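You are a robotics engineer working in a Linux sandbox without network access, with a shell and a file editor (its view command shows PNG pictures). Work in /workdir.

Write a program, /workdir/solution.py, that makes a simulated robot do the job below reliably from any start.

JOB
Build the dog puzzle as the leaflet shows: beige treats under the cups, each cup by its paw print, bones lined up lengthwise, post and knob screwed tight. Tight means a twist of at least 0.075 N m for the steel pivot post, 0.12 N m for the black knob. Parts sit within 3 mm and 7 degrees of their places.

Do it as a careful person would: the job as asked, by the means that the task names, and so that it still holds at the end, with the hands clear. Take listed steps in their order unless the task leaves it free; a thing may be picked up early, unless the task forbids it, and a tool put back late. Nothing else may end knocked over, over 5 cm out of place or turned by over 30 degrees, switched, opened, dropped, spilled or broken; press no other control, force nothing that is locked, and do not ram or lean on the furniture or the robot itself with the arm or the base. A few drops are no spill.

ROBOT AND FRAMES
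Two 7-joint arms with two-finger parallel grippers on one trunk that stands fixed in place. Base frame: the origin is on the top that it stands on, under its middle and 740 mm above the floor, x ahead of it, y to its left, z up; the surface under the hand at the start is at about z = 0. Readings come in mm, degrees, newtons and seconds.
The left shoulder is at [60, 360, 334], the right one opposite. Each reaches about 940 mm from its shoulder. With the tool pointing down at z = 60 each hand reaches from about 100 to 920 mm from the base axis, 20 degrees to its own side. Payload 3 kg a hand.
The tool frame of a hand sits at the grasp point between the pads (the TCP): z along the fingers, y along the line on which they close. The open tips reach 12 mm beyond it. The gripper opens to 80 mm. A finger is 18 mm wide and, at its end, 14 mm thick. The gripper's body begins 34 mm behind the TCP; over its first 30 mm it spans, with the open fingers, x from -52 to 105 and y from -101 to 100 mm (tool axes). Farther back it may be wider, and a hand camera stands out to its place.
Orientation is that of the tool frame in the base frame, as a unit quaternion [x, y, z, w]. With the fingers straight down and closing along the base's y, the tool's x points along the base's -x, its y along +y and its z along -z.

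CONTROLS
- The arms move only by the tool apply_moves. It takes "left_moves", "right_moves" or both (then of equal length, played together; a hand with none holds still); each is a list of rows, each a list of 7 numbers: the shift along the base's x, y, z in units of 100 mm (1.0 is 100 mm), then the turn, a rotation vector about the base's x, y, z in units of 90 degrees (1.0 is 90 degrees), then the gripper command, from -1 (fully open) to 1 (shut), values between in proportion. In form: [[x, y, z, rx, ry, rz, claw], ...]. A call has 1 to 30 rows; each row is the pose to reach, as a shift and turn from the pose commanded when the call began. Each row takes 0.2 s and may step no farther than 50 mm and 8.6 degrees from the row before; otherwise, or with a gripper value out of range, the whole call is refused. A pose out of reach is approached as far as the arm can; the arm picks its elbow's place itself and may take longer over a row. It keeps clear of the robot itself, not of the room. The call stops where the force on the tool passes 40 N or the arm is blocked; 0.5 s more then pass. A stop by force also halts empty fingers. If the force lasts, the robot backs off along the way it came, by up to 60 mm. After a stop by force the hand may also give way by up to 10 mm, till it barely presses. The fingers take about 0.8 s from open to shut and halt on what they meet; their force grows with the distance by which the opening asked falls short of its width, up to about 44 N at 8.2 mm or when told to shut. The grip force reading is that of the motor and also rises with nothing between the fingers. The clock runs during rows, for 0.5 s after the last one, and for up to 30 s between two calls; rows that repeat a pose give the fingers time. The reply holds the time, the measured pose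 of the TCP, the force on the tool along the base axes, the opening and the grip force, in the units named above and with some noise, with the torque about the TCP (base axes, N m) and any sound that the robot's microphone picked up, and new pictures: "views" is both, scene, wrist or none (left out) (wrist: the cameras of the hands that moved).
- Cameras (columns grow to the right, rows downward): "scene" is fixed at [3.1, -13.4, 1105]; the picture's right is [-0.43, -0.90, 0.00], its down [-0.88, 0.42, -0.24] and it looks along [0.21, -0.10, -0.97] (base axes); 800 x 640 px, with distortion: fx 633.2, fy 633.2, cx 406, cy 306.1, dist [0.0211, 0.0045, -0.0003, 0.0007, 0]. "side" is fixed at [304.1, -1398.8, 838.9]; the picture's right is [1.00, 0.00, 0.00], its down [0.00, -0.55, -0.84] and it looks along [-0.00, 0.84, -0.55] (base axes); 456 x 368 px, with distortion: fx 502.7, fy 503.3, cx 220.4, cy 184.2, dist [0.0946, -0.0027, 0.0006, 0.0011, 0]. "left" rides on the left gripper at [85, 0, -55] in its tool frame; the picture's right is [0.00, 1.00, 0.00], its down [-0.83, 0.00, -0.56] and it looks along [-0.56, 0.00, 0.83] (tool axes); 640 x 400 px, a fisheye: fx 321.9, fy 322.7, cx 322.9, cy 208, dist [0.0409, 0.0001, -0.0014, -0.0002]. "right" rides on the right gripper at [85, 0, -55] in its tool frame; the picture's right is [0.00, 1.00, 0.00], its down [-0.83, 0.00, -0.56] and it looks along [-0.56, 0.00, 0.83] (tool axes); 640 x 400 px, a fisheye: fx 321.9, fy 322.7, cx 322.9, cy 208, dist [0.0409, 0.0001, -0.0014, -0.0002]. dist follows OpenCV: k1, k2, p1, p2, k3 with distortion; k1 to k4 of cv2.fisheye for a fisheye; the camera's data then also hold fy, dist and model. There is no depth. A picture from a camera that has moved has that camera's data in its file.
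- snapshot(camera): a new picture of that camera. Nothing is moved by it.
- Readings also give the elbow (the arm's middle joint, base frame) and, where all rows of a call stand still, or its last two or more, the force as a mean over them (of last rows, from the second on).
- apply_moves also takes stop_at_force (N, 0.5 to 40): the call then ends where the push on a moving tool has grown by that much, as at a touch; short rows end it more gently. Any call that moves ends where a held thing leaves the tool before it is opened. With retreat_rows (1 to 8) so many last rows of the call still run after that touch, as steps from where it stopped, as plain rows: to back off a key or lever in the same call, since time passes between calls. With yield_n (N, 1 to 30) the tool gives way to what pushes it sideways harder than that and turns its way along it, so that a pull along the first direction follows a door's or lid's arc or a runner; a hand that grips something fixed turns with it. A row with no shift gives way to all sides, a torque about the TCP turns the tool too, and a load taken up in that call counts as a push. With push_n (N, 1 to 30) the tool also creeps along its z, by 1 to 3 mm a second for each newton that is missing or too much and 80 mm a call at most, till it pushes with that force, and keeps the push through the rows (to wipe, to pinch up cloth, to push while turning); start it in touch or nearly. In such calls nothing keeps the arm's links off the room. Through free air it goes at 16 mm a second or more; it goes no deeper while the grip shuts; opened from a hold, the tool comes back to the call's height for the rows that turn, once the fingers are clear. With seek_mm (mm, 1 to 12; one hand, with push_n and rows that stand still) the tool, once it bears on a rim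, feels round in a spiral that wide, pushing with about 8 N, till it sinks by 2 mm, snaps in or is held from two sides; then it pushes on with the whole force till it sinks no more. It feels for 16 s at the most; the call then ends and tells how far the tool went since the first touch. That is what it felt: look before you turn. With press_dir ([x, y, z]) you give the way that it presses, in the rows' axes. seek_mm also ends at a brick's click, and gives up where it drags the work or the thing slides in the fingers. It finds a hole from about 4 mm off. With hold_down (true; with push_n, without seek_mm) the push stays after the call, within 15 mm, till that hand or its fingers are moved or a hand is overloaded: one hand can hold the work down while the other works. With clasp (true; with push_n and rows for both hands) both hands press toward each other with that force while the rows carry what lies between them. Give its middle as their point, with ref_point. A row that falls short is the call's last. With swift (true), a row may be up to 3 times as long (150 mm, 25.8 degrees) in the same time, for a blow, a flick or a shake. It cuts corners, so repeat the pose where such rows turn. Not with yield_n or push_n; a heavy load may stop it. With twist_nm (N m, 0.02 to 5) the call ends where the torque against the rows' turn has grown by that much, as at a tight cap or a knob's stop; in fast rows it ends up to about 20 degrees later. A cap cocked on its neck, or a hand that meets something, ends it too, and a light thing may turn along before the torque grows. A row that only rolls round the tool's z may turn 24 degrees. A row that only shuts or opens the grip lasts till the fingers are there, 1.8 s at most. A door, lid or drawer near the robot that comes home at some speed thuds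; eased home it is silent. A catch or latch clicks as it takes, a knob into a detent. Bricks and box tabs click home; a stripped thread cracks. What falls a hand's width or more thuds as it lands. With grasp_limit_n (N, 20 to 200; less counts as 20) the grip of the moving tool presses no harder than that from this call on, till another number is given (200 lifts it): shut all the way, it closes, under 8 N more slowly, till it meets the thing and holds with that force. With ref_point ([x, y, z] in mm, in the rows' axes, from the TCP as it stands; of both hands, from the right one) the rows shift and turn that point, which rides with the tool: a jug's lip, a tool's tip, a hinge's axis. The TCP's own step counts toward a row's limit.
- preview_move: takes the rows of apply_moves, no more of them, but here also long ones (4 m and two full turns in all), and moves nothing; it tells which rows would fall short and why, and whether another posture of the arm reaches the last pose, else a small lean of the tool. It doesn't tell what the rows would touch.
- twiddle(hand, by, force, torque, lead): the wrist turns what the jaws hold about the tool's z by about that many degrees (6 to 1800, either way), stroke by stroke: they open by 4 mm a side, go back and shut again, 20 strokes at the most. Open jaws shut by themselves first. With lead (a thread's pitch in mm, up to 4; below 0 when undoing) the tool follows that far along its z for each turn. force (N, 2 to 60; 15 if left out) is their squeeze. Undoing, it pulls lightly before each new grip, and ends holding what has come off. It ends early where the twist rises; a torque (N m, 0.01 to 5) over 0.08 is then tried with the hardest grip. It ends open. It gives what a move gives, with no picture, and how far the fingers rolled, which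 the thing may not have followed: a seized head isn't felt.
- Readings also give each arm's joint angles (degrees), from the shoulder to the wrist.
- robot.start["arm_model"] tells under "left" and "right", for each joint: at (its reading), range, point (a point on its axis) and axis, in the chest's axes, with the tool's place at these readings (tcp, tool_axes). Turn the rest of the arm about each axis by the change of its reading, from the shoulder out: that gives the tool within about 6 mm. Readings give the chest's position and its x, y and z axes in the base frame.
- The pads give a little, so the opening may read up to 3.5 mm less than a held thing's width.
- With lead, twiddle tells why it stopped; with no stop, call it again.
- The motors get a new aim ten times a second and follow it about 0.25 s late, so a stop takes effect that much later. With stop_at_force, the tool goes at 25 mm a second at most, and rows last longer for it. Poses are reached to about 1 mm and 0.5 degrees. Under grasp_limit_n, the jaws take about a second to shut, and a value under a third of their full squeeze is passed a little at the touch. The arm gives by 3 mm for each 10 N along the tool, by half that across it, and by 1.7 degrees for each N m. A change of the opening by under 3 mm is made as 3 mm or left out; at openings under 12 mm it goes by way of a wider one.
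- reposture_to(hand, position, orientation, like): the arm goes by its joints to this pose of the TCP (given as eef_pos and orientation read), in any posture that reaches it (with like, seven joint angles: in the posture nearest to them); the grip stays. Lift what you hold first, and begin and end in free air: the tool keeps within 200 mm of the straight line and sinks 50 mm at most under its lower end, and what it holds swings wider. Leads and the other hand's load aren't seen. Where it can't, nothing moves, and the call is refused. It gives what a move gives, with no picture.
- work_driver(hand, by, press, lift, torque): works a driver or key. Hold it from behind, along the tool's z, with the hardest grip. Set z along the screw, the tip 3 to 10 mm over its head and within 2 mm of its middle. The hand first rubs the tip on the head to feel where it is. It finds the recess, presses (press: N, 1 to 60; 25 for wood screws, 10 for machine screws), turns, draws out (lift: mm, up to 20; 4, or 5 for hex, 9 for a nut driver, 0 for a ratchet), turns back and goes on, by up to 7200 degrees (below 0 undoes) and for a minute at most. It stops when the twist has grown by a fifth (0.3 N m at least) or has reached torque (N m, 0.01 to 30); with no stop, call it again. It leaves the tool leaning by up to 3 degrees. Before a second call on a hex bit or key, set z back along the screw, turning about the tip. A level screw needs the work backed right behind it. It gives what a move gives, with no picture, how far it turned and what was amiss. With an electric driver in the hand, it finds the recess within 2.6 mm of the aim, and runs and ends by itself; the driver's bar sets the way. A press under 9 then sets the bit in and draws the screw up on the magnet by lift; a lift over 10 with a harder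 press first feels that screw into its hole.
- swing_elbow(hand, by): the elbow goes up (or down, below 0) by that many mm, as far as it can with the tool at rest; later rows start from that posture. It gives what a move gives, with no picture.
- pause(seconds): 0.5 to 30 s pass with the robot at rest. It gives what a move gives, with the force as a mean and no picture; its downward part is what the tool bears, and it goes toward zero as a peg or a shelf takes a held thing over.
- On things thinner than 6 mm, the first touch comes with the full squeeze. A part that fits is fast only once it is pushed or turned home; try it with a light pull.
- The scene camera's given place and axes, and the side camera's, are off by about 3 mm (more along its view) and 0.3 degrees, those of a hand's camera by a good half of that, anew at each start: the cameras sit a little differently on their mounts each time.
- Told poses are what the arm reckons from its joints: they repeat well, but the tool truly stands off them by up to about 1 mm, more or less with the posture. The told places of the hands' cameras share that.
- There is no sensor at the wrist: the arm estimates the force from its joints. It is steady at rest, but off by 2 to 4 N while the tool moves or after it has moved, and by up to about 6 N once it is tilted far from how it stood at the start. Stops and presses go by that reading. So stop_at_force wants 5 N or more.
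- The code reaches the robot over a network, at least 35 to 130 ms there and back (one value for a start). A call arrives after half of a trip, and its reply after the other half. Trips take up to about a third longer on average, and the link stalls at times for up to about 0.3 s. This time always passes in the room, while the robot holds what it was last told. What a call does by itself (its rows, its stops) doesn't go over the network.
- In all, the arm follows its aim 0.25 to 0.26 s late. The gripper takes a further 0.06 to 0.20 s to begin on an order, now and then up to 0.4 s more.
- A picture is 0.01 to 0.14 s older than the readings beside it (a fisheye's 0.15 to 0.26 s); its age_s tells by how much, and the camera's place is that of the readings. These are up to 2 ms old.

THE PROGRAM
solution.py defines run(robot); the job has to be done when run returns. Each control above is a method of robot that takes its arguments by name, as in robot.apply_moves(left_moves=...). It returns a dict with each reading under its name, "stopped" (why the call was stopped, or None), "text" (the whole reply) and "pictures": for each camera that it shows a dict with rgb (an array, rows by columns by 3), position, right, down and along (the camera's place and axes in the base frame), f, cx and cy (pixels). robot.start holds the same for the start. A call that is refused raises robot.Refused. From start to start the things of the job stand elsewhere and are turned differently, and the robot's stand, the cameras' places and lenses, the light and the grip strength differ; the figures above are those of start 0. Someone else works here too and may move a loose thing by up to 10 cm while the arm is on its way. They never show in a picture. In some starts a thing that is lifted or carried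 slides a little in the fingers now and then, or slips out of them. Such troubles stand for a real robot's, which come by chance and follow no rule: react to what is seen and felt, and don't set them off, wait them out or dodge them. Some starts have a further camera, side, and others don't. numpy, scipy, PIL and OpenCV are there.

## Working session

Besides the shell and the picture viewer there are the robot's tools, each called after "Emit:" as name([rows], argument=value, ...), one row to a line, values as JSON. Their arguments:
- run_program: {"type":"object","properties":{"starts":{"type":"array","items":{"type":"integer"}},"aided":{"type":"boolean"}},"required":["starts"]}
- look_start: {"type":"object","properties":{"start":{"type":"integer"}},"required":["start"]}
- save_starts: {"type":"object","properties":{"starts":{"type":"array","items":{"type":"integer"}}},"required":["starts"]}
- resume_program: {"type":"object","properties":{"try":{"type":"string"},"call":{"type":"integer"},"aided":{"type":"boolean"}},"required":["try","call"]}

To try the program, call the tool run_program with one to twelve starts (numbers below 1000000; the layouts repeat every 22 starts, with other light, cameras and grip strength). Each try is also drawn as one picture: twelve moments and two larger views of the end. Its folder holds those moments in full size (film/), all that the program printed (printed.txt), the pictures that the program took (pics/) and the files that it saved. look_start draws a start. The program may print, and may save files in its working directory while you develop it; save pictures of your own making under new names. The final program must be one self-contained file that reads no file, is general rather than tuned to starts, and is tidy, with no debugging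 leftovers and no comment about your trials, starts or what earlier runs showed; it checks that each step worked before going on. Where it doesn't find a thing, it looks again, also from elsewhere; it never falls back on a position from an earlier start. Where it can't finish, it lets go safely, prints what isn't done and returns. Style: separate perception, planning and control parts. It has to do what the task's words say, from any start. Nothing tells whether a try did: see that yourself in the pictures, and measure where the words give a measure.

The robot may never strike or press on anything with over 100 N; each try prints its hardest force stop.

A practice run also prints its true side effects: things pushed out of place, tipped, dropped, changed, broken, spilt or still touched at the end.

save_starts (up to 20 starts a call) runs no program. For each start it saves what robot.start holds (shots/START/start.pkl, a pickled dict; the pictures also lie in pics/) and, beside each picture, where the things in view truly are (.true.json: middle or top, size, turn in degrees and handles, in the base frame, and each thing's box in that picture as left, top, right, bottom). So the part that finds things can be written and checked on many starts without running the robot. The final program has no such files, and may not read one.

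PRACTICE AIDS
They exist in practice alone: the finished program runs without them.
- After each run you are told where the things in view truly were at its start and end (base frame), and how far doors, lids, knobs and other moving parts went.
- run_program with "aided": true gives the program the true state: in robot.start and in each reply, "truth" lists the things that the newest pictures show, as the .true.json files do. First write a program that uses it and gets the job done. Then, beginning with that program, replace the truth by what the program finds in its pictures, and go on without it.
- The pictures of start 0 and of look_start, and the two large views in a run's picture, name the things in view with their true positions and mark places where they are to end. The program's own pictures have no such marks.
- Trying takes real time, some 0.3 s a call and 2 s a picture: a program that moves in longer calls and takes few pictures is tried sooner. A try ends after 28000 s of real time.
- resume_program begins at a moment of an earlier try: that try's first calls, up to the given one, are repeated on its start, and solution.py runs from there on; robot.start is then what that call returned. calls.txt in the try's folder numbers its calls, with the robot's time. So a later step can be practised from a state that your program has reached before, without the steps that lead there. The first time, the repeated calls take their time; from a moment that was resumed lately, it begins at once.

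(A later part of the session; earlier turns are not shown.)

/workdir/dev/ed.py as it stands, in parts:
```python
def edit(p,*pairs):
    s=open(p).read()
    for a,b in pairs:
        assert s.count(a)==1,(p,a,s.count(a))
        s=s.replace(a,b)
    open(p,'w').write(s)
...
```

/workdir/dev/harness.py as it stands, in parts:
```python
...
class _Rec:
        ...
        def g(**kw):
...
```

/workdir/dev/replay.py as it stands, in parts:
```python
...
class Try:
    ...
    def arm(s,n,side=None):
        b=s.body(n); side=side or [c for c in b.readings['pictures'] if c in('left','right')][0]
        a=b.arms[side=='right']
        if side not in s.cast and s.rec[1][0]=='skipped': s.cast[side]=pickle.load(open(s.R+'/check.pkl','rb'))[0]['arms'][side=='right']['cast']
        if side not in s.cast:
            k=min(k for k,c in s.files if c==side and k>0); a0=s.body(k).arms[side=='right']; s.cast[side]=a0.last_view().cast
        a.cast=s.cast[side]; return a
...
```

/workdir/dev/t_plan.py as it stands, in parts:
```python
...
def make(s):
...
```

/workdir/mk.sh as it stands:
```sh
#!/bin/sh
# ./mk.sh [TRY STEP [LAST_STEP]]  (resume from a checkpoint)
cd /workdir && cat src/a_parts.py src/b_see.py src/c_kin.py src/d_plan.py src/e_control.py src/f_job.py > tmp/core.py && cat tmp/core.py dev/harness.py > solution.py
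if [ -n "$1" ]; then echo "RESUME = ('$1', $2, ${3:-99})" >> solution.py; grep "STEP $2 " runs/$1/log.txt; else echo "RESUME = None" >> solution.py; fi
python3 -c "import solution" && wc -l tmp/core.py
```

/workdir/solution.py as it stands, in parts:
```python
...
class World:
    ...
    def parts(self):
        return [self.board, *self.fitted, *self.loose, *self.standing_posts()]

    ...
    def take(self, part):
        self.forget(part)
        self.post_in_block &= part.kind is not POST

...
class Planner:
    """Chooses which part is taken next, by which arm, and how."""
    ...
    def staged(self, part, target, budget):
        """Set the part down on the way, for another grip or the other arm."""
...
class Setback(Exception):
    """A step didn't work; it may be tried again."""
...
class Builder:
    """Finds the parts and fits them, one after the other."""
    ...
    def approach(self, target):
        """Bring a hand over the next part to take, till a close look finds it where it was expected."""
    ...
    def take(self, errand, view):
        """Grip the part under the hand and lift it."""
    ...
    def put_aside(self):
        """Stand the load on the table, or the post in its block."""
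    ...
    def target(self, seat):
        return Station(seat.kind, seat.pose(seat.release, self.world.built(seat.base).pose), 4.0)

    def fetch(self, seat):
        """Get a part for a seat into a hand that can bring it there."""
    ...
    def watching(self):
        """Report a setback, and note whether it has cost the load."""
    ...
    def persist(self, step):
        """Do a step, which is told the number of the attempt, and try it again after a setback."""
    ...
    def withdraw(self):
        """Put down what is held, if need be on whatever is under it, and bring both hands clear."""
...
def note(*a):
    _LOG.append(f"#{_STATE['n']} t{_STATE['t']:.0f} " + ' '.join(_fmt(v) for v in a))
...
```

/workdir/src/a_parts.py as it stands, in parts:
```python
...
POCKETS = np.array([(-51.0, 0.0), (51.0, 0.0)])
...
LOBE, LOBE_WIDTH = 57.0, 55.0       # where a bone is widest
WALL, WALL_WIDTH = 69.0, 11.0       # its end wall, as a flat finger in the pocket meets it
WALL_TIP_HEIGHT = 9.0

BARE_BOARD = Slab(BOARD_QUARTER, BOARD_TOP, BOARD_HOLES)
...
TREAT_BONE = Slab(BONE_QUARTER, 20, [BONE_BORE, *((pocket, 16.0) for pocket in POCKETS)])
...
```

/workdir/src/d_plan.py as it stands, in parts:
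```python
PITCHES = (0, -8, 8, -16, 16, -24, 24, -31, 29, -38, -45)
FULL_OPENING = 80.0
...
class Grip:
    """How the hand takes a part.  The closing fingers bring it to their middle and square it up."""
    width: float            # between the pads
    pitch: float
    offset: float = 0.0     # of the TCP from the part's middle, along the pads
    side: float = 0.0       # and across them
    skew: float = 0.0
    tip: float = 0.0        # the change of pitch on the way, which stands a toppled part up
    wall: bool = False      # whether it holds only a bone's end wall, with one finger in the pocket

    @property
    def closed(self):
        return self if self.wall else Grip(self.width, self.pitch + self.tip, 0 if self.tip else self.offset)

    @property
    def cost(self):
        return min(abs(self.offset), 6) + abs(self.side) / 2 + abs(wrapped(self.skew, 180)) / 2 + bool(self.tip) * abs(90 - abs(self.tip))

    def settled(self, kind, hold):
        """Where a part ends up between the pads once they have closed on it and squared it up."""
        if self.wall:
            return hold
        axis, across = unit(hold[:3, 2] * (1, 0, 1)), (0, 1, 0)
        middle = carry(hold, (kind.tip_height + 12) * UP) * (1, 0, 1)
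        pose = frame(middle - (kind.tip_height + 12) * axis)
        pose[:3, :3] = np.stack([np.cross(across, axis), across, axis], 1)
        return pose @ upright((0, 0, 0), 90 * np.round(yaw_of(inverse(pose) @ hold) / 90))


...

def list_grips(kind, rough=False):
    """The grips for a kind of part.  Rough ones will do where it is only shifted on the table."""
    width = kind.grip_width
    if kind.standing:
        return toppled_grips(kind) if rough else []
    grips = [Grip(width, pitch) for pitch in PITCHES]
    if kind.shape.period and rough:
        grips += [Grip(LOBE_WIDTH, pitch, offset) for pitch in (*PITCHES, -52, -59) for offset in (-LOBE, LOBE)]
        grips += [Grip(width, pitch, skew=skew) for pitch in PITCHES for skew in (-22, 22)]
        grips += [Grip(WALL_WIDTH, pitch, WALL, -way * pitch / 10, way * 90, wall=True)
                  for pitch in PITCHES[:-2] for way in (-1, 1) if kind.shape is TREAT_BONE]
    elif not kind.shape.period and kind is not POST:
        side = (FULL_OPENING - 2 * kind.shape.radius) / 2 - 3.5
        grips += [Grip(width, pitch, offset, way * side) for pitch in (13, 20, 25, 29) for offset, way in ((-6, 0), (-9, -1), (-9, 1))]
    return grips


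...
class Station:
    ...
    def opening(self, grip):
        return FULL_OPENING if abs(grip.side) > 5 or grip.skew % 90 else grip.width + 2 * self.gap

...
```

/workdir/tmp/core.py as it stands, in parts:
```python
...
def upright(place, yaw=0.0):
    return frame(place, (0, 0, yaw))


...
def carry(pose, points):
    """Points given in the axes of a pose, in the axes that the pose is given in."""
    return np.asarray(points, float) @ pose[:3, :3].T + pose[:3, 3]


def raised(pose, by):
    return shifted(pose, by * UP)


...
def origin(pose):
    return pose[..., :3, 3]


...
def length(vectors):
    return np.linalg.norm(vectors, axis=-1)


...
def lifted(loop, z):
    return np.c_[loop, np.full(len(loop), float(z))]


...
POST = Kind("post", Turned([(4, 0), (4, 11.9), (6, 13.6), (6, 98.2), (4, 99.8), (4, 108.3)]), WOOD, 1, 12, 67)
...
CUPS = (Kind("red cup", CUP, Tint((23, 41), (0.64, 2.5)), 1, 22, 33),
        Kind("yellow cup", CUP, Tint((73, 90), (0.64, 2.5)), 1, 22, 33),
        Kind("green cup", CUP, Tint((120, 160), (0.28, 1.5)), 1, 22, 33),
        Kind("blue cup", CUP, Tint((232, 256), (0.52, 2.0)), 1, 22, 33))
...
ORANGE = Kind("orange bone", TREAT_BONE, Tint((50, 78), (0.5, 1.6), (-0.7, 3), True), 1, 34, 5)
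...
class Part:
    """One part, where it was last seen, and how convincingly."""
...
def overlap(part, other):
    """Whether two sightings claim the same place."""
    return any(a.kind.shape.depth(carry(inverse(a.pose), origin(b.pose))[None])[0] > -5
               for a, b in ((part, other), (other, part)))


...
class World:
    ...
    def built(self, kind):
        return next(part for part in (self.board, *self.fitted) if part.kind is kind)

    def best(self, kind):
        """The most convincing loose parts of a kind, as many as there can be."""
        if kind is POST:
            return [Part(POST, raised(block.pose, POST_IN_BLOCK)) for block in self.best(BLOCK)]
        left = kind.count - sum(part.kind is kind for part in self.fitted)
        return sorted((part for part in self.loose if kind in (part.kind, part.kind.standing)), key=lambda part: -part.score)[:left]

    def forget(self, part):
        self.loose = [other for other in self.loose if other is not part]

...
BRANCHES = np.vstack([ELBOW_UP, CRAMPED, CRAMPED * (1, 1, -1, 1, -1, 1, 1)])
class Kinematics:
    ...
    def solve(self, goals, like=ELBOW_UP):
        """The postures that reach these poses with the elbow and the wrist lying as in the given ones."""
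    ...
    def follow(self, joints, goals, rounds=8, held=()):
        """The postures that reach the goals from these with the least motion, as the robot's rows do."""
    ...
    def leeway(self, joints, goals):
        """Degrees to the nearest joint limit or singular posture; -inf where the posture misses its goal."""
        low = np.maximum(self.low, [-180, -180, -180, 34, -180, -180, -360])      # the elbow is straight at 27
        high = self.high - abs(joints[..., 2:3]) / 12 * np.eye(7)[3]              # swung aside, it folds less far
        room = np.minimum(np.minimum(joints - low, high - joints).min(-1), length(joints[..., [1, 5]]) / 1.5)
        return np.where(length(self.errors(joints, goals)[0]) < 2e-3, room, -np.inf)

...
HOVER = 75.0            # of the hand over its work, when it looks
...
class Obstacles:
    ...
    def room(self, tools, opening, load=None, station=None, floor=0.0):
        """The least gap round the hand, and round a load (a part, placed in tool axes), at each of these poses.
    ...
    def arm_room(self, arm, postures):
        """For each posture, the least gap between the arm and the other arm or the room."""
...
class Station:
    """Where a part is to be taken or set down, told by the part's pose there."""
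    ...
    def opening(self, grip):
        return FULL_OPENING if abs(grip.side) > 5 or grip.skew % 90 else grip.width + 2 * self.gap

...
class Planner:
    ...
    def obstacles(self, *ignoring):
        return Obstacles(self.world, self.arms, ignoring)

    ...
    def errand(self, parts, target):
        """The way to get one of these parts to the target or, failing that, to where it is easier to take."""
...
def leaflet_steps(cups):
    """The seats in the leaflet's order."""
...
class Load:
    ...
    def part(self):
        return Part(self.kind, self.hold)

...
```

Emit:
resume_program(try="059_start1023", call=196)

```text
start 1023: the program ran to its end; ended at 521 s after 35 calls; force stops 0; side effects: none; picture: runs/061_start1023/film.png
truly, at the start (base frame, mm): puzzle board middle [298.0, -208.0, 15.0], turned -91.0 degrees; beige dog treat middle [131.0, -45.0, 8.0], turned 70.0 degrees; red hiding cup middle [331.0, 187.0, 26.0], turned 28.0 degrees; beige dog treat middle [43.0, 71.0, 8.0], turned 13.0 degrees; blue hiding cup middle [222.0, 123.0, 26.0], turned 39.0 degrees; beige dog treat middle [169.0, 9.0, 8.0], turned -104.0 degrees; yellow hiding cup middle [438.0, -132.0, 26.0], turned -46.0 degrees; beige dog treat middle [222.0, 7.0, 8.0], turned -148.0 degrees; green hiding cup middle [519.0, 124.0, 26.0], turned -27.0 degrees; orange treat bone middle [189.0, -471.0, 11.0], turned 33.0 degrees; brown dog treat middle [432.0, -61.0, 8.0], turned -31.0 degrees; brown dog treat middle [475.0, 38.0, 8.0], turned 127.0 degrees; teal treat bone middle [314.0, -533.0, 11.0], turned -95.0 degrees; brown dog treat middle [327.0, 52.0, 8.0], turned -77.0 degrees; brown dog treat middle [366.0, 108.0, 8.0], turned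 -92.0 degrees; white cover bone middle [441.0, -531.0, 8.0], turned -77.0 degrees
truly, at the end (base frame, mm): puzzle board middle [298.0, -207.0, 15.0], turned -91.0 degrees; red hiding cup middle [258.0, -84.0, 49.0], turned 57.0 degrees; blue hiding cup middle [341.0, -85.0, 49.0], turned 24.0 degrees; yellow hiding cup middle [255.0, -329.0, 49.0], turned -91.0 degrees; green hiding cup middle [338.0, -331.0, 49.0], turned -13.0 degrees; orange treat bone middle [298.0, -207.0, 56.0], turned -91.0 degrees; brown dog treat middle [432.0, -61.0, 8.0], turned -31.0 degrees; brown dog treat middle [475.0, 38.0, 8.0], turned 127.0 degrees; teal treat bone middle [314.0, -533.0, 11.0], turned -95.0 degrees; brown dog treat middle [327.0, 52.0, 8.0], turned -77.0 degrees; brown dog treat middle [366.0, 108.0, 8.0], turned -92.0 degrees; white cover bone middle [441.0, -531.0, 8.0], turned -77.0 degrees; grey spacer middle [298.0, -207.0, 38.0], turned -135.0 degrees; brass collar middle [539.0, -124.0, 8.0], turned 56.0 degrees; steel pivot post middle [298.0, -207.0, 73.0], turned -148.0 degrees; black knob middle [429.0, -386.0, 15.0], turned -89.0 degrees
```

```bash
cd /workdir && cut -c1-260 runs/061_start1023/log.txt; ls runs/061_start1023/pics | grep png
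```

```text
#193 t0 calib left [1.0 -0.5 1.6 -0.1 -0.0 -0.0]
#193 t0 calib right [-0.8 -1.6 1.1 -0.0 -0.1 -0.0]
#193 t0 STEP 10 orange bone
#193 t0 plan orange bone [187.8 -470.2 0.0] left 28.48 32.66 Grip(width=55.0, pitch=-31, offset=57.0, side=0.0, skew=0.0, tip=0.0, wall=False) [54.9 73.0 36.1 50.5 -4.4 55.4 100.5] -0.00 [495.0 117.6 0.0]
#195 t463 seen [188.1 -470.7 0.0] 0.84 0.62 False
#197 t468 bottom [188.2 -470.8 -0.2] 0.88 0.77 [38.3 -0.4 46.5]
#198 t470 grip 51.70 33.40
#200 t472 held [0.1 -0.2 -0.4] [0.0 -0.1 0.3] 0.86 0.69 51.70
#204 t479 held [0.2 -0.1 0.4] [0.1 0.5 -0.2] 0.89 0.69 51.70
#206 t484 lower True -0.58 [0.6 -0.3 -0.6] [-0.9 0.6 -0.4]
#209 t488 plan orange bone [495.2 117.3 0.0] left 1.24 0.39 Grip(width=34, pitch=0, offset=0.0, side=0.0, skew=0.0, tip=0.0, wall=False) [29.2 17.2 -0.0 137.6 0.0 25.2 29.5] -90.98 direct
#211 t492 seen [495.8 117.1 0.0] 0.87 0.64 False
#213 t497 bottom [495.8 117.2 0.0] 0.88 0.70 [-0.1 0.1 17.1]
#214 t498 grip 33.80 33.10
#216 t500 held [0.4 0.0 0.6] [0.0 -0.4 -0.2] 0.95 0.55 33.80
#219 t505 held [0.5 0.0 0.1] [0.0 -0.2 0.0] 0.93 0.54 33.80
#219 t505 base board [-0.3 -0.8 0.0] 0.05 1.00 0.23
#222 t512 lower False -0.30 [0.3 0.1 -0.3] [0.5 -0.3 0.8]
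#225 t516 base board [-0.1 0.4 0.4] -0.04 1.00 0.56
#225 t516 rest orange bone [0.1 0.3 -0.5] 0.13 0.79 1.00
#228 t521 END real 86.21 cpu 5.78
238_left.png
240_left.png
244_left.png
248_left.png
253_left.png
255_left.png
257_left.png
261_left.png
264_left.png
270_left.png
```

```bash
cd /workdir && cat dev/scen_end.py; cat dev/t_plan.py | head -40
```

```text
# dev scenario: topple parts on purpose, lay them along the board, then fetch them
_lg, _er, _fs = list_grips, Planner.errand, Planner.free_stations
def _no(): raise Setback('cannot topple')
def _forced(self, seat, lg, fs=_fs):
    global list_grips
    list_grips = lg; Planner.errand = lambda s, parts, target: s.staged(parts[0], target, np.inf) or _no(); Planner.free_stations = fs
    try:
        errand, view = self.approach(self.target(seat)); self.take(errand, view)
    finally:
        list_grips = _lg; Planner.errand = _er; Planner.free_stations = _fs
    self.world.strays.add(seat.kind)
    spot = origin(self.load.aside.pose)[:2]
    self.put_aside()
    for v in self.look_at(spot, 200):
        self.world.observe(v, around(frame((*spot, 0)), 200))
        note('lies', [(round(float(p.kind.shape.height)), origin(p.pose).round(), round(yaw_of(p.pose)), round(float(p.score), 2)) for p in self.world.best(seat.kind)])
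def _build(self):
    self.persist(self.survey)
    seats = leaflet_steps(self.cups); b = self.world.board.pose
    side = 1 if carry(b, (0, 1, 0))[0] > b[0, 3] else -1
    for k in PLAN:
        seat = seats[k]; note('SCEN', seat.kind.name)
        self.world.loose = [p for p in self.world.loose if p.kind is not seat.kind] + self.world.best(seat.kind)[:1]
        keep = self.world.best
        self.world.best = lambda kind: sorted(keep(kind), key=lambda p: not p.kind.standing)[:1]
        with self.watching():
            for _ in range(3):
                if self.world.best(seat.kind)[0].kind.standing: break
                _forced(self, seat, lambda kind, rough=False: [Grip(kind.grip_width, 29, tip=-74), Grip(kind.grip_width, -45, tip=71)] if rough else _lg(kind))
            beside = lambda s, part, obstacles: [Station(part.kind, b @ upright((x, side * (85 + part.kind.shape.solid.radius), 0), yaw), 5.0) for x in (0, -40, 40) for yaw in (0, 180) for _ in range(3)]
            _closed = Grip.closed; Grip.closed = property(lambda g: g)
            try: _forced(self, seat, lambda kind, rough=False: [g for g in _lg(kind, True) if g.skew % 180 and not g.side] if rough else _lg(kind), beside)
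            finally: Grip.closed = _closed
            self.persist(lambda attempt: self.fetch(seat))
            self.persist(lambda attempt: self.put_aside())
        del self.world.best
    self.withdraw()
Builder.build = _build
"""Offline planning over the 22 layouts, from the true places (the untold parts are found in the scene picture or guessed)."""
import sys; sys.path.insert(0,'dev')
from replay import *
import json,time
KN={k.name.split()[0]:k for k in (BEIGE,BROWN,*CUPS,ORANGE,TEAL,WHITE)}
def layout(s):
    T={}
    for f in glob.glob(f'shots/{s}/pics/*.true.json'):
        for t in json.load(open(f))['things']: T[(t['name'],tuple(t['centre']))]=t
    parts=[]
    for (n,c),t in T.items():
        if 'board' in n: b=upright((c[0],c[1],0),t['yaw'])
        else: parts.append(Part(KN[n.split()[0]],upright((c[0],c[1],0),t['yaw'])))
    return b,parts
def make(s):
    st=pickle.load(open(f'shots/{s}/start.pkl','rb'))
    class Rb: start=st; Refused=KeyError
    B=Builder(Rb); b,parts=layout(s); by=b[1,3]
    foot=np.array([(533,y) for y in np.arange(by-535,by-95,10)]); leaf=np.vstack([lifted(foot+(z*.53,0),z) for z in np.arange(0,275,15)])
    B.world=W=World(b,np.array([(-FAR,by-650),(770,max(448,by+660))]),leaf)
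    v=B.body.view(st["pictures"]["scene"]); v.cast=v.find_cast(); W.observe(v)
    extra=[p for k in (BLOCK,SPACER,COLLAR,KNOB) for p in W.best(k) if not any(overlap(p,q) for q in parts)]
    W.loose=parts+extra
    r=dict(st)
    for a in B.arms:
        a.aim=PARKED[a.side]; r[a.side+'_joint angles']=a.parked_posture
    B.body.readings=r; B.planner=Planner(W,B.arms)
    return B
if __name__=='__main__':
  for s in map(int,sys.argv[1:]):
    B=make(s); W=B.world; b=W.board; out=[]; t0=time.time()
    seats=leaflet_steps((CUPS[0],CUPS[3],CUPS[1],CUPS[2]))
    for seat in seats:
        k=seat.kind; nm=k.name[:3]
        if not W.best(k): out.append(nm+':unseen')
        for it in range(3):
            if not W.best(k): break
            tg=Station(k,seat.pose(seat.release,W.built(seat.base).pose),4.0)
            try: e=B.planner.errand(W.best(k),tg)
            except Setback as e: out.append(f'{nm}:FAIL{origin(W.best(k)[0].pose)[:2].round()}'); break
```

```bash
cd /workdir && ./mk.sh >/dev/null && cat > dev/t_wall.py <<'EOF'
"""Offline: the orange bone laid against the right arm's base at many bearings and turns."""
import sys; sys.path.insert(0,'dev')
import os; os.environ['OMP_NUM_THREADS']=os.environ['OPENBLAS_NUM_THREADS']='1'
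from t_plan import *
import multiprocessing as mp
cv2.setNumThreads(1)
def one(a):
    s,bearing,rel=a
    B=make(s); W=B.world
    seats=leaflet_steps((CUPS[0],CUPS[3],CUPS[1],CUPS[2]))
    for seat in seats[:10]:
        k=seat.kind
        if W.best(k) and k is not POST: W.forget(W.best(k)[0])
        W.post_in_block&=k is not POST
        W.fitted.append(Part(k,seat.pose(seat.rest,W.built(seat.base).pose)))
    seat=seats[10]; part=W.best(ORANGE)[0]; sh=B.arms[1].kinematics.shoulder*(1,1,0)
    d=np.array([np.cos(np.radians(bearing)),np.sin(np.radians(bearing)),0])
    for r in np.arange(90,220,1.):
        pose=upright(sh+r*d,bearing+rel); o=carry(pose,lifted(ORANGE.shape.outline,0))
        if length(o-sh).min()>GAP and not ((o[:,0]<sh[0]-10)&(abs(o[:,1]-sh[1])<104)).any(): break
    part.pose=pose
    if overlap(part,W.board) or any(overlap(part,q) for q in W.loose if q is not part): return (s,bearing,rel,'overlap')
    tg=Station(ORANGE,seat.pose(seat.release,W.board.pose),4.0); t0=time.time()
    try: e=B.planner.errand([part],tg); g=e.transfer.grip; return (s,bearing,rel,origin(pose)[:2].round().tolist(),e.transfer.arm.side,round(e.transfer.cost),'WALL' if g.wall else 'direct' if e.station is tg else 'staged',g.pitch,round(time.time()-t0))
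    except Setback: return (s,bearing,rel,origin(pose)[:2].round().tolist(),'FAIL',round(time.time()-t0))
GAP=float(sys.argv[2])
if __name__=='__main__':
    with mp.Pool(2) as P:
        for r in P.imap(one,[(int(sys.argv[1]),b,rel) for b in (-95,-75,-55,-35) for rel in (0,45,70,90,110,135)]): print(*r,flush=True)
EOF
time python3 dev/t_wall.py 11 90
```

```text
11 -95 0 [44.0, -541.0] right 21 direct -38 0
11 -95 45 [45.0, -535.0] right 24 staged -38 3
11 -95 70 [46.0, -517.0] right 47 staged -45 3
11 -95 90 [48.0, -498.0] right 172 WALL 16 4
11 -95 110 [49.0, -486.0] FAIL 18
11 -95 135 [47.0, -512.0] right 30 staged -38 3
11 -75 0 [103.0, -519.0] right 22 staged -38 3
11 -75 45 [103.0, -520.0] right 25 staged -38 3
11 -75 70 [97.0, -498.0] right 38 staged -52 2
11 -75 90 [92.0, -479.0] FAIL 1
11 -75 110 [93.0, -483.0] right 173 WALL 16 3
11 -75 135 [100.0, -508.0] right 28 staged -38 3
11 -55 0 [155.0, -495.0] right 21 staged -38 3
11 -55 45 [148.0, -485.0] right 27 staged -38 2
11 -55 70 [133.0, -464.0] right 173 WALL 16 4
11 -55 90 [122.0, -448.0] FAIL 1
11 -55 110 [133.0, -464.0] right 52 staged -59 3
11 -55 135 [148.0, -485.0] right 28 staged -38 3
11 -35 0 [195.0, -455.0] right 26 staged -31 3
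11 -35 45 [185.0, -448.0] right 169 WALL 8 17
11 -35 70 [164.0, -433.0] right 188 WALL 16 3
11 -35 90 [149.0, -422.0] FAIL 1
11 -35 110 [164.0, -433.0] right 41 staged -52 2
11 -35 135 [185.0, -448.0] right 27 staged -38 3
real	1m13.278s
user	2m19.606s
sys	0m3.688s
```

```bash
cd /workdir && python3 dev/t_wall.py 11 101; cat > dev/scen_wall.py <<'EOF'

# dev scenario: lay the orange bone against the right arm's base by its wall, then fetch it
_lg, _er, _fs = list_grips, Planner.errand, Planner.free_stations
def _no(): raise Setback('cannot stage')
def _forced(self, seat, lg, fs=_fs):
    global list_grips
    list_grips = lg; Planner.errand = lambda s, parts, target: s.staged(parts[0], target, np.inf) or _no(); Planner.free_stations = fs
    _h = Planner.handy
    if fs is not _fs: Planner.handy = lambda *a: True
    try:
        errand, view = self.approach(self.target(seat)); self.take(errand, view)
    finally:
        list_grips = _lg; Planner.errand = _er; Planner.free_stations = _fs; Planner.handy = _h
    self.put_aside()
def _build(self):
    self.persist(self.survey)
    seats = leaflet_steps(self.cups)
    walls = lambda pitches: lambda kind, rough=False: [g for g in _lg(kind, True) if g.wall and g.pitch in pitches] if rough else _lg(kind)
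    for k, pitches, spot in PLAN:
        seat = seats[k]; note('SCEN', seat.kind.name, pitches, spot)
        with self.watching():
            if self.load: self.put_aside()
            if spot is None: _forced(self, seat, walls(pitches))
            else:
                _forced(self, seat, walls(pitches), lambda s, part, obstacles: [Station(part.kind, upright((*spot[:2], 0), spot[2]), 5.0)])
                self.persist(lambda attempt: self.fetch(seat))
                self.persist(lambda attempt: self.put_aside())
    self.withdraw()
Builder.build = _build
EOF
./mk.sh && cat dev/scen_wall.py >> solution.py && echo "PLAN = [(10, PITCHES, None), (10, PITCHES, (133,-456,33)), (13, (29,), None), (13, (-31,), None), (10, (24,), None), (10, PITCHES, (100,-480,15))]" >> solution.py && python3 -c "import solution"
```

```text
11 -95 0 [44.0, -541.0] right 21 direct -38 0
11 -95 45 [45.0, -535.0] right 24 staged -38 3
11 -95 70 [46.0, -517.0] right 47 staged -45 3
11 -95 90 [48.0, -498.0] right 172 WALL 16 4
11 -95 110 [48.0, -498.0] FAIL 1
11 -95 135 [46.0, -523.0] right 26 staged -38 3
11 -75 0 [106.0, -530.0] right 22 direct -38 0
11 -75 45 [103.0, -520.0] right 25 staged -38 3
11 -75 70 [97.0, -498.0] right 38 staged -52 2
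11 -75 90 [92.0, -479.0] FAIL 1
11 -75 110 [96.0, -494.0] FAIL 1
11 -75 135 [102.0, -518.0] right 26 staged -38 3
11 -55 0 [161.0, -504.0] right 22 direct -38 0
11 -55 45 [154.0, -494.0] right 26 staged -38 3
11 -55 70 [140.0, -474.0] FAIL 2
11 -55 90 [128.0, -457.0] FAIL 1
11 -55 110 [140.0, -474.0] right 39 staged -52 3
11 -55 135 [154.0, -494.0] right 25 staged -38 3
11 -35 0 [204.0, -461.0] right 22 direct -38 0
11 -35 45 [194.0, -454.0] left 78 WALL -16 2
11 -35 70 [174.0, -440.0] FAIL 1
11 -35 90 [158.0, -428.0] FAIL 1
11 -35 110 [174.0, -440.0] right 39 staged -52 3
11 -35 135 [194.0, -454.0] right 35 staged -38 3
2172 tmp/core.py
```

Emit:
run_program(starts=[1023,11], aided=true)

```text
start 1023: the program ran to its end; ended at 216 s after 103 calls; force stops 0; side effects: none; picture: runs/062_start1023/film.png
truly, at the start (base frame, mm): puzzle board middle [298.0, -208.0, 15.0], turned -91.0 degrees; beige dog treat middle [131.0, -45.0, 8.0], turned 70.0 degrees; red hiding cup middle [331.0, 187.0, 26.0], turned 28.0 degrees; beige dog treat middle [43.0, 71.0, 8.0], turned 13.0 degrees; blue hiding cup middle [222.0, 123.0, 26.0], turned 39.0 degrees; beige dog treat middle [169.0, 9.0, 8.0], turned -104.0 degrees; yellow hiding cup middle [438.0, -132.0, 26.0], turned -46.0 degrees; beige dog treat middle [222.0, 7.0, 8.0], turned -148.0 degrees; green hiding cup middle [519.0, 124.0, 26.0], turned -27.0 degrees; orange treat bone middle [189.0, -471.0, 11.0], turned 33.0 degrees; brown dog treat middle [432.0, -61.0, 8.0], turned -31.0 degrees; brown dog treat middle [475.0, 38.0, 8.0], turned 127.0 degrees; teal treat bone middle [314.0, -533.0, 11.0], turned -95.0 degrees; brown dog treat middle [327.0, 52.0, 8.0], turned -77.0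 degrees; brown dog treat middle [366.0, 108.0, 8.0], turned -92.0 degrees; white cover bone middle [441.0, -531.0, 8.0], turned -77.0 degrees
truly, at the end (base frame, mm): puzzle board middle [298.0, -208.0, 15.0], turned -91.0 degrees; beige dog treat middle [131.0, -45.0, 8.0], turned 70.0 degrees; red hiding cup middle [331.0, 187.0, 26.0], turned 28.0 degrees; beige dog treat middle [43.0, 71.0, 8.0], turned 13.0 degrees; blue hiding cup middle [222.0, 123.0, 26.0], turned 39.0 degrees; beige dog treat middle [169.0, 9.0, 8.0], turned -104.0 degrees; yellow hiding cup middle [438.0, -132.0, 26.0], turned -46.0 degrees; beige dog treat middle [222.0, 7.0, 8.0], turned -148.0 degrees; green hiding cup middle [519.0, 124.0, 26.0], turned -27.0 degrees; orange treat bone middle [473.0, 217.0, 11.0], turned -134.0 degrees; brown dog treat middle [432.0, -61.0, 8.0], turned -31.0 degrees; brown dog treat middle [475.0, 38.0, 8.0], turned 127.0 degrees; teal treat bone middle [271.0, 243.0, 11.0], turned 44.0 degrees; brown dog treat middle [327.0, 52.0, 8.0], turned -77.0 degrees; brown dog treat middle [366.0, 108.0, 8.0], turned -92.0 degrees; white cover bone middle [441.0, -531.0, 8.0], turned -77.0 degrees
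the right arm has no clear way
cannot stage
cannot stage

start 11: the program ran to its end; ended at 218 s after 97 calls; force stops 0; side effects: none; picture: runs/062_start11/film.png
truly, at the start (base frame, mm): puzzle board middle [298.0, -208.0, 15.0], turned -91.0 degrees; beige dog treat middle [131.0, -45.0, 8.0], turned 70.0 degrees; red hiding cup middle [331.0, 187.0, 26.0], turned 28.0 degrees; beige dog treat middle [43.0, 71.0, 8.0], turned 13.0 degrees; blue hiding cup middle [222.0, 123.0, 26.0], turned 39.0 degrees; beige dog treat middle [169.0, 9.0, 8.0], turned -104.0 degrees; yellow hiding cup middle [438.0, -132.0, 26.0], turned -46.0 degrees; beige dog treat middle [222.0, 7.0, 8.0], turned -148.0 degrees; green hiding cup middle [519.0, 124.0, 26.0], turned -27.0 degrees; orange treat bone middle [189.0, -471.0, 11.0], turned 33.0 degrees; brown dog treat middle [432.0, -61.0, 8.0], turned -31.0 degrees; brown dog treat middle [475.0, 38.0, 8.0], turned 127.0 degrees; teal treat bone middle [314.0, -533.0, 11.0], turned -95.0 degrees; brown dog treat middle [327.0, 52.0, 8.0], turned -77.0 degrees; brown dog treat middle [366.0, 108.0, 8.0], turned -92.0 degrees; white cover bone middle [441.0, -531.0, 8.0], turned -77.0 degrees
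truly, at the end (base frame, mm): puzzle board middle [298.0, -208.0, 15.0], turned -91.0 degrees; beige dog treat middle [131.0, -45.0, 8.0], turned 70.0 degrees; red hiding cup middle [331.0, 187.0, 26.0], turned 28.0 degrees; beige dog treat middle [43.0, 71.0, 8.0], turned 13.0 degrees; blue hiding cup middle [222.0, 123.0, 26.0], turned 39.0 degrees; beige dog treat middle [169.0, 9.0, 8.0], turned -104.0 degrees; yellow hiding cup middle [438.0, -132.0, 26.0], turned -46.0 degrees; beige dog treat middle [222.0, 7.0, 8.0], turned -148.0 degrees; green hiding cup middle [519.0, 124.0, 26.0], turned -27.0 degrees; orange treat bone middle [470.0, 218.0, 11.0], turned -136.0 degrees; brown dog treat middle [432.0, -61.0, 8.0], turned -31.0 degrees; brown dog treat middle [475.0, 38.0, 8.0], turned 127.0 degrees; teal treat bone middle [270.0, 242.0, 11.0], turned 44.0 degrees; brown dog treat middle [327.0, 52.0, 8.0], turned -77.0 degrees; brown dog treat middle [366.0, 108.0, 8.0], turned -92.0 degrees; white cover bone middle [441.0, -531.0, 8.0], turned -77.0 degrees
cannot stage
cannot stage
```

```bash
cd /workdir && cut -c1-250 runs/062_start1023/log.txt | tail -n +3
```

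```text
#20 t44 SCEN orange bone [0.0 -8.0 8.0 -16.0 16.0 -24.0 24.0 -31.0 29.0 -38.0 -45.0] None
#20 t44 plan orange bone [187.7 -471.8 0.0] right 162.71 122.88 Grip(width=11.0, pitch=8, offset=69.0, side=-0.8, skew=90, tip=0.0, wall=True) [18.3 11.2 -53.8 158.1 -151.2 -25.6 -5.5] 135.00 [470.0 216.1 0.0]
#24 t64 seen [187.6 -471.7 0.0] 0.76 0.12 False
#26 t68 bottom [187.6 -471.8 0.2] 0.73 0.76 [2.0 69.2 21.8]
#27 t70 grip 9.10 32.70
#29 t72 held [-1.6 -0.5 -0.7] [-0.1 -0.3 1.3] 0.70 0.70 9.10
#31 t75 REFUSED reposture_to it found no way there; nothing moved
#31 t75 steer [20.1 15.9 26.5 -10.7 80.3 32.6 -39.8] [30.6 18.1 -27.6 -26.4 -103.3 -26.0 117.9]
#33 t78 REFUSED reposture_to it found no way there; nothing moved
#33 t78 steer [32.3 40.7 -7.4 -41.5 83.1 46.5 -63.7] [-49.9 13.1 60.5 -0.6 -18.6 17.4 2.2]
#35 t79 REFUSED reposture_to it found no way there; nothing moved
#35 t79 steer [33.9 36.4 -7.5 -22.4 82.5 40.6 -63.4] [-109.7 -48.6 80.5 -21.2 -31.5 -44.3 67.5]
#36 t79 REFUSED reposture_to it found no way there; nothing moved
#36 t79 steer [0.0 -25.0 0.0 -15.0 0.0 0.0 0.0] [0.3 0.1 0.1 -0.1 -0.7 0.1 0.6]
#38 t83 steered [-4.1 -1.2 -0.8 1.2 8.7 -1.0 -8.0]
#39 t83 REFUSED reposture_to it found no way there; nothing moved
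#39 t83 steer [36.2 56.6 -6.3 -35.4 74.5 45.5 -56.4] [-142.5 -44.7 49.6 -57.4 -19.2 -64.2 111.1]
#39 t83 PRINT the right arm has no clear way
#39 t83 SCEN orange bone [0.0 -8.0 8.0 -16.0 16.0 -24.0 24.0 -31.0 29.0 -38.0 -45.0] [133.0 -456.0 33.0]
#40 t83 REFUSED reposture_to it found no way there; nothing moved
#40 t83 steer [36.1 46.8 -6.1 -7.7 67.8 37.2 39.2] [-22.2 -1.7 19.1 1.0 7.7 -4.4 -3.9]
#42 t86 REFUSED reposture_to it found no way there; nothing moved
#42 t86 steer [35.9 46.5 -5.9 -1.4 68.6 39.9 38.2] [-19.8 -1.9 15.3 1.3 9.6 -5.4 -4.6]
#48 t99 held [0.7 -0.3 1.1] [0.1 0.7 0.3] 0.89 0.67 9.10
#50 t104 lower True -0.21 [-0.1 0.4 -0.2] [-0.3 -2.0 2.6]
#53 t108 PRINT cannot stage
#53 t108 SCEN teal bone [29.0] None
#53 t108 plan teal bone [312.7 -534.4 0.0] right 71.09 -4.62 Grip(width=11.0, pitch=29, offset=69.0, side=-2.9, skew=90, tip=0.0, wall=True) [-46.1 -0.8 4.5 162.3 107.2 17.8 -141.3] 135.00 [170.0 166.1 0.0]
#57 t121 seen [312.9 -532.9 0.0] 0.49 1.58 False
#59 t126 bottom [312.7 -533.0 0.3] 0.76 0.75 [8.9 68.7 22.1]
#60 t127 grip 10.10 32.50
#62 t130 held [-0.1 -0.1 -0.1] [0.1 -0.1 -0.1] 0.77 0.70 10.10
#67 t140 held [1.0 -0.1 -0.1] [0.0 0.1 -0.1] 0.76 0.72 9.90
#69 t145 lower True -0.02 [0.5 0.1 -0.0] [-0.1 -1.6 0.7]
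#72 t149 SCEN teal bone [-31.0] None
#72 t149 plan teal bone [170.3 165.7 0.0] right 64.75 -45.14 Grip(width=11.0, pitch=-31, offset=69.0, side=-3.1, skew=-90, tip=0.0, wall=True) [74.3 27.1 -3.2 120.8 62.1 33.0 63.0] -45.00 [270.0 241.1 0.0]
#74 t158 seen [170.5 166.3 0.0] 0.79 0.65 False
#76 t162 bottom [170.6 166.2 -0.6] 0.87 0.86 [-10.5 -69.0 21.7]
#77 t164 grip 10.30 33.20
#79 t166 held [-0.4 0.9 -0.9] [-0.2 -0.5 -0.9] 0.86 0.83 10.30
#81 t169 held [0.3 0.0 0.2] [0.1 0.1 -0.1] 0.93 0.81 10.10
#83 t174 lower False -1.24 [0.4 0.8 -1.2] [-0.5 -3.0 6.1]
#86 t179 SCEN orange bone [24.0] None
#86 t179 plan orange bone [467.9 215.8 0.0] right 60.41 137.21 Grip(width=11.0, pitch=24, offset=69.0, side=-2.4, skew=90, tip=0.0, wall=True) [49.5 58.7 -0.7 63.1 28.5 60.6 -102.8] 135.00 [470.0 216.1 0.0]
#88 t188 seen [468.2 215.6 0.0] 0.58 0.41 False
#90 t192 bottom [467.8 215.7 -0.3] 0.81 0.77 [7.1 69.3 23.0]
#91 t194 grip 9.70 33.20
#93 t196 held [-1.1 0.0 0.2] [-0.2 0.3 0.3] 0.82 0.72 9.70
#95 t199 held [-0.3 -0.1 -0.4] [-0.0 0.0 0.3] 0.83 0.74 9.70
#97 t204 lower False -0.74 [0.3 0.7 -0.7] [-0.8 -0.7 4.1]
#100 t208 SCEN orange bone [0.0 -8.0 8.0 -16.0 16.0 -24.0 24.0 -31.0 29.0 -38.0 -45.0] [100.0 -480.0 15.0]
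#100 t208 PRINT cannot stage
#103 t216 END real 221.85 cpu 28.62
```

```bash
cd /workdir && cat > tmp/e2.py <<'EOF'
import sys; sys.path.insert(0,'dev')
from ed import edit
edit('src/a_parts.py',
('''WALL, WALL_WIDTH = 69.0, 11.0       # its end wall, as a flat finger in the pocket meets it
WALL_TIP_HEIGHT = 9.0
''','''WALL_WIDTHS = {0: 11.0, 42: 19.0, 72: 18.0, 90: 16.0}       # between flat fingers, by the bearing from a pocket's middle
WALL_INSIDE, WALL_TIP_HEIGHT = 13.2, 9.0
'''))
edit('src/d_plan.py',
("holds only a bone's end wall, with one finger in the pocket","holds only the wall of a bone's pocket, with one finger inside"),
('''        grips += [Grip(WALL_WIDTH, pitch, WALL, -way * pitch / 10, way * 90, wall=True)
                  for pitch in PITCHES[:-2] for way in (-1, 1) if kind.shape is TREAT_BONE]
''','''        grips += wall_grips() if kind.shape is TREAT_BONE else []
'''),
('''def list_grips(''','''def wall_grips():
    """The grips on the wall of a bone's pocket, for a bone that has no room at its sides."""
    grips = []
    for bearing, pitch, way in itertools.product({*WALL_WIDTHS, *np.negative([*WALL_WIDTHS])}, PITCHES[:-2], (-1, 1)):
        width = WALL_WIDTHS[abs(bearing)]
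        place = carry(upright((*POCKETS[1], 0), bearing), (WALL_INSIDE + width / 2, -way * pitch / 10, 0))
        grips.append(Grip(width, pitch, *place[:2], bearing + 90 * way, wall=True))
    return grips


def list_grips('''),
('''        return min(abs(self.offset), 6) + abs(self.side) / 2''','''        if self.wall:
            return 50
        return min(abs(self.offset), 6) + abs(self.side) / 2'''),
('''        return FULL_OPENING if abs(grip.side) > 5 or grip.skew % 90 else grip.width + 2 * self.gap''',
'''        wide = not grip.wall and (abs(grip.side) > 5 or grip.skew % 90)
        return FULL_OPENING if wide else grip.width + 2 * self.gap'''))
EOF
python3 tmp/e2.py && ./mk.sh && sed -i "s/g.pitch,round/g.pitch,g.skew,round/" dev/t_wall.py && python3 dev/t_wall.py 11 101 | grep -v "staged\|direct"; echo; python3 dev/t_wall.py 11 90 | grep -v "staged\|direct"
```

```text
2184 tmp/core.py
11 -95 90 [48.0, -498.0] right 170 WALL 16 90 6
11 -95 110 [48.0, -498.0] FAIL 3
11 -75 90 [92.0, -479.0] FAIL 3
11 -75 110 [96.0, -494.0] FAIL 3
11 -55 70 [140.0, -474.0] right 184 WALL -16 0 11
11 -55 90 [128.0, -457.0] FAIL 2
11 -35 45 [194.0, -454.0] left 71 WALL -16 132 5
11 -35 70 [174.0, -440.0] left 64 WALL -24 0 3
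11 -35 90 [158.0, -428.0] FAIL 3

11 -95 90 [48.0, -498.0] right 170 WALL 16 90 6
11 -95 110 [49.0, -486.0] FAIL 19
11 -75 90 [92.0, -479.0] FAIL 3
11 -75 110 [93.0, -483.0] right 171 WALL 16 -90 6
11 -55 70 [133.0, -464.0] right 171 WALL 16 90 6
11 -55 90 [122.0, -448.0] FAIL 3
11 -35 45 [185.0, -448.0] left 71 WALL -31 48 5
11 -35 70 [164.0, -433.0] left 70 WALL -31 0 4
11 -35 90 [149.0, -422.0] FAIL 4
```

```bash
cd /workdir && cat > tmp/t_why.py <<'EOF'
import sys; sys.path.insert(0,'dev')
from t_plan import *
B=make(11); W=B.world
part=W.best(ORANGE)[0]; part.pose=upright((float(sys.argv[1]),float(sys.argv[2]),0),float(sys.argv[3]))
ob=B.planner.obstacles(part); st=Station(ORANGE,part.pose)
rows=[]
for g in list_grips(ORANGE,True):
    tools=st.tools(g); room=ob.room(tools,st.opening(g),station=st)
    for t,r in zip(tools,room):
        if r<0: continue
        for arm in B.arms:
            K=arm.kinematics; goals=np.tile(t,(len(BRANCHES),1,1)); low=K.solve(goals,BRANCHES); high=K.follow(low,raised(goals,HOVER))
            l1=K.leeway(low,goals); l2=K.leeway(high,raised(goals,HOVER)); ar=np.minimum(ob.arm_room(arm,low),ob.arm_room(arm,high))
            sc=np.minimum(np.minimum(l1,l2)-3,(ar-2)/3); k=sc.argmax()
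            rows.append((min(sc[k],r-2.5),arm.side,g.wall,g.pitch,g.skew,origin(t).round().tolist(),round(r,1),k,round(l1[k],1),round(l2[k],1),round(ar[k]),low[k].round().tolist()))
for r in sorted(rows,key=lambda r:-r[0])[:10]: print(round(r[0],1),*r[1:])
EOF
python3 tmp/t_why.py 128 -457 35; echo;  python3 tmp/t_why.py 133 -456 33; echo; python3 tmp/t_why.py 158 -428 55; echo; python3 tmp/t_why.py 92 -479 15
```

```text
-4.1 right True 24 -90 [72.0, -499.0, 24.0] 5.0 4 9.4 -1.1 71 [-84.0, 31.0, 20.0, 156.0, 143.0, -24.0, 28.0]
-4.1 right True 24 90 [186.0, -419.0, 24.0] 5.0 9 9.4 -1.1 74 [-26.0, 31.0, -20.0, 156.0, -143.0, -24.0, -28.0]
-6.9 right True 29 132 [178.0, -406.0, 24.0] 2.4 4 5.9 -3.9 55 [-32.0, 35.0, 20.0, 151.0, 155.0, -27.0, 26.0]
-6.9 right True 29 -132 [63.0, -486.0, 24.0] 2.4 9 5.9 -3.9 59 [-78.0, 35.0, -20.0, 151.0, -155.0, -27.0, -26.0]
-8.3 right True 29 -90 [73.0, -499.0, 24.0] 9.3 4 4.1 -5.3 55 [-84.0, 35.0, 20.0, 152.0, 145.0, -29.0, 26.0]
-8.3 right True 29 90 [187.0, -419.0, 24.0] 9.3 9 4.1 -5.3 59 [-26.0, 35.0, -20.0, 152.0, -145.0, -29.0, -26.0]
-inf left True 24 -90 [72.0, -499.0, 24.0] 5.0 0 -inf -inf -93 [86.0, 84.0, 0.0, 21.0, 10.0, 94.0, -150.0]
-inf left True 24 90 [186.0, -419.0, 24.0] 5.0 0 -inf -inf -41 [78.0, 84.0, 0.0, 23.0, 9.0, 95.0, -158.0]
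-inf left True 29 -90 [73.0, -499.0, 24.0] 9.3 0 -inf -inf -102 [86.0, 85.0, 0.0, 20.0, 12.0, 99.0, -151.0]
-inf left True 29 90 [187.0, -419.0, 24.0] 9.3 0 -inf -inf -35 [78.0, 84.0, 0.0, 22.0, 10.0, 100.0, -158.0]

1.1 right True 16 90 [192.0, -419.0, 23.0] 3.6 9 10.3 5.1 73 [-28.0, 25.0, -20.0, 162.0, -134.0, -15.0, -37.0]
-3.9 right True 24 -90 [76.0, -496.0, 24.0] 1.3 4 9.7 -0.9 71 [-84.0, 31.0, 20.0, 155.0, 145.0, -23.0, 28.0]
-4.3 right True 24 132 [184.0, -407.0, 24.0] 2.3 4 9.1 -1.3 71 [-32.0, 31.0, 20.0, 154.0, 155.0, -23.0, 28.0]
-4.6 right True 24 90 [193.0, -420.0, 24.0] 9.3 9 8.7 -1.6 74 [-26.0, 31.0, -20.0, 155.0, -142.0, -24.0, -28.0]
-6.6 right True 29 -132 [67.0, -483.0, 24.0] 0.2 9 6.2 -3.6 60 [-78.0, 35.0, -20.0, 152.0, -153.0, -27.0, -26.0]
-7.5 right True 29 132 [184.0, -407.0, 24.0] 2.5 4 5.1 -4.5 55 [-33.0, 35.0, 20.0, 150.0, 156.0, -28.0, 25.0]
-8.1 right True 29 -90 [76.0, -496.0, 24.0] 7.8 4 4.3 -5.1 55 [-85.0, 35.0, 20.0, 152.0, 147.0, -29.0, 26.0]
-8.8 right True 29 90 [193.0, -420.0, 24.0] 10.6 9 3.3 -5.8 59 [-26.0, 35.0, -20.0, 151.0, -144.0, -30.0, -25.0]
-inf left True 16 90 [192.0, -419.0, 23.0] 3.6 0 -inf -inf -48 [79.0, 84.0, 0.0, 24.0, 6.0, 87.0, -159.0]
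-inf left True 24 -90 [76.0, -496.0, 24.0] 1.3 0 -inf -inf -94 [86.0, 84.0, 0.0, 21.0, 10.0, 95.0, -152.0]

-4.1 right True 24 -90 [120.0, -486.0, 24.0] 5.4 4 9.4 -1.1 71 [-64.0, 31.0, 20.0, 155.0, 143.0, -24.0, 28.0]
-6.9 right True 29 -132 [107.0, -478.0, 24.0] 2.6 9 5.8 -3.9 59 [-58.0, 35.0, -20.0, 151.0, -155.0, -27.0, -26.0]
-8.3 right True 29 -90 [120.0, -487.0, 24.0] 9.7 4 4.0 -5.3 55 [-64.0, 35.0, 20.0, 152.0, 145.0, -29.0, 26.0]
-inf left True 24 -90 [120.0, -486.0, 24.0] 5.4 0 -inf -inf -83 [82.0, 85.0, 0.0, 22.0, 15.0, 90.0, -136.0]
-inf left True 29 -90 [120.0, -487.0, 24.0] 9.7 0 -inf -inf -71 [81.0, 85.0, 0.0, 21.0, 18.0, 94.0, -137.0]
-inf left True 29 -132 [107.0, -478.0, 24.0] 2.6 0 -inf -inf -94 [86.0, 84.0, 0.0, 20.0, 4.0, 102.0, -172.0]

-0.9 right True 16 -90 [25.0, -499.0, 23.0] 1.6 4 10.6 5.2 72 [-101.0, 25.0, 20.0, 162.0, 137.0, -15.0, 37.0]
-0.9 right True 16 90 [160.0, -463.0, 23.0] 1.6 9 10.7 5.2 72 [-48.0, 25.0, -20.0, 162.0, -137.0, -15.0, -37.0]
-4.5 right True 24 -90 [25.0, -499.0, 24.0] 7.9 4 8.9 -1.5 71 [-104.0, 31.0, 20.0, 155.0, 144.0, -24.0, 27.0]
-4.5 right True 24 90 [160.0, -463.0, 24.0] 8.0 9 8.8 -1.5 74 [-46.0, 31.0, -20.0, 155.0, -144.0, -24.0, -27.0]
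-7.3 right True 29 132 [156.0, -448.0, 24.0] 5.3 4 5.3 -4.3 55 [-53.0, 35.0, 20.0, 151.0, 154.0, -28.0, 26.0]
-8.7 right True 29 -90 [25.0, -500.0, 24.0] 10.6 4 3.5 -5.7 55 [-104.0, 35.0, 20.0, 151.0, 146.0, -29.0, 25.0]
-8.7 right True 29 90 [160.0, -464.0, 24.0] 10.6 9 3.5 -5.7 59 [-46.0, 35.0, -20.0, 151.0, -146.0, -30.0, -25.0]
-inf left True 16 -90 [25.0, -499.0, 23.0] 1.6 0 -inf -inf -108 [91.0, 84.0, 0.0, 22.0, 4.0, 89.0, -164.0]
-inf left True 16 90 [160.0, -463.0, 23.0] 1.6 0 -inf -inf -92 [83.0, 84.0, 0.0, 22.0, 2.0, 89.0, -173.0]
-inf left True 24 -90 [25.0, -499.0, 24.0] 7.9 0 -inf -inf -111 [91.0, 84.0, 0.0, 20.0, 5.0, 97.0, -165.0]
```

```bash
cd /workdir && cat > tmp/e3.py <<'EOF'
import sys; sys.path.insert(0,'dev')
from ed import edit
edit('src/a_parts.py',('{0: 11.0, 42: 19.0, 72: 18.0, 90: 16.0}','{0: 11.0, 42: 19.0, -42: 19.0, 90: 16.0, -90: 16.0}'),
("-90: 16.0}       # between flat fingers, by the bearing from a pocket's middle","-90: 16.0}       # of a pocket's wall, by the bearing from its middle"))
edit('src/d_plan.py',
('''    for bearing, pitch, way in itertools.product({*WALL_WIDTHS, *np.negative([*WALL_WIDTHS])}, PITCHES[:-2], (-1, 1)):
        width = WALL_WIDTHS[abs(bearing)]
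''','''    for (bearing, width), pitch, way in itertools.product(WALL_WIDTHS.items(), (*PITCHES[:-2], 17, 18, 19), (-1, 1)):
'''))
EOF
python3 tmp/e3.py && ./mk.sh && python3 dev/t_wall.py 11 101 | grep -v "staged\|direct"; echo; python3 dev/t_wall.py 11 90 | grep -v "staged\|direct"; python3 tmp/t_why.py 128 -457 35 | head -5
```

```text
2183 tmp/core.py
11 -95 90 [48.0, -498.0] right 170 WALL 16 90 7
11 -95 110 [48.0, -498.0] FAIL 3
11 -75 90 [92.0, -479.0] right 189 WALL 18 90 4
11 -75 110 [96.0, -494.0] FAIL 3
11 -55 70 [140.0, -474.0] right 184 WALL -16 0 7
11 -55 90 [128.0, -457.0] FAIL 2
11 -35 45 [194.0, -454.0] left 71 WALL -16 132 4
11 -35 70 [174.0, -440.0] left 64 WALL -24 0 3
11 -35 90 [158.0, -428.0] FAIL 3

11 -95 90 [48.0, -498.0] right 170 WALL 16 90 7
11 -95 110 [49.0, -486.0] FAIL 20
11 -75 90 [92.0, -479.0] right 189 WALL 18 90 4
11 -75 110 [93.0, -483.0] right 171 WALL 16 -90 4
11 -55 70 [133.0, -464.0] right 171 WALL 16 90 5
11 -55 90 [122.0, -448.0] FAIL 3
11 -35 45 [185.0, -448.0] left 71 WALL -31 48 4
11 -35 70 [164.0, -433.0] left 70 WALL -31 0 3
11 -35 90 [149.0, -422.0] FAIL 3
-4.1 right True 24 -90 [72.0, -499.0, 24.0] 5.0 4 9.4 -1.1 71 [-84.0, 31.0, 20.0, 156.0, 143.0, -24.0, 28.0]
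-4.1 right True 24 90 [186.0, -419.0, 24.0] 5.0 9 9.4 -1.1 74 [-26.0, 31.0, -20.0, 156.0, -143.0, -24.0, -28.0]
-6.9 right True 29 132 [178.0, -406.0, 24.0] 2.4 4 5.9 -3.9 55 [-32.0, 35.0, 20.0, 151.0, 155.0, -27.0, 26.0]
-6.9 right True 29 -132 [63.0, -486.0, 24.0] 2.4 9 5.9 -3.9 59 [-78.0, 35.0, -20.0, 151.0, -155.0, -27.0, -26.0]
-8.3 right True 29 -90 [73.0, -499.0, 24.0] 9.3 4 4.1 -5.3 55 [-84.0, 35.0, 20.0, 152.0, 145.0, -29.0, 26.0]
```

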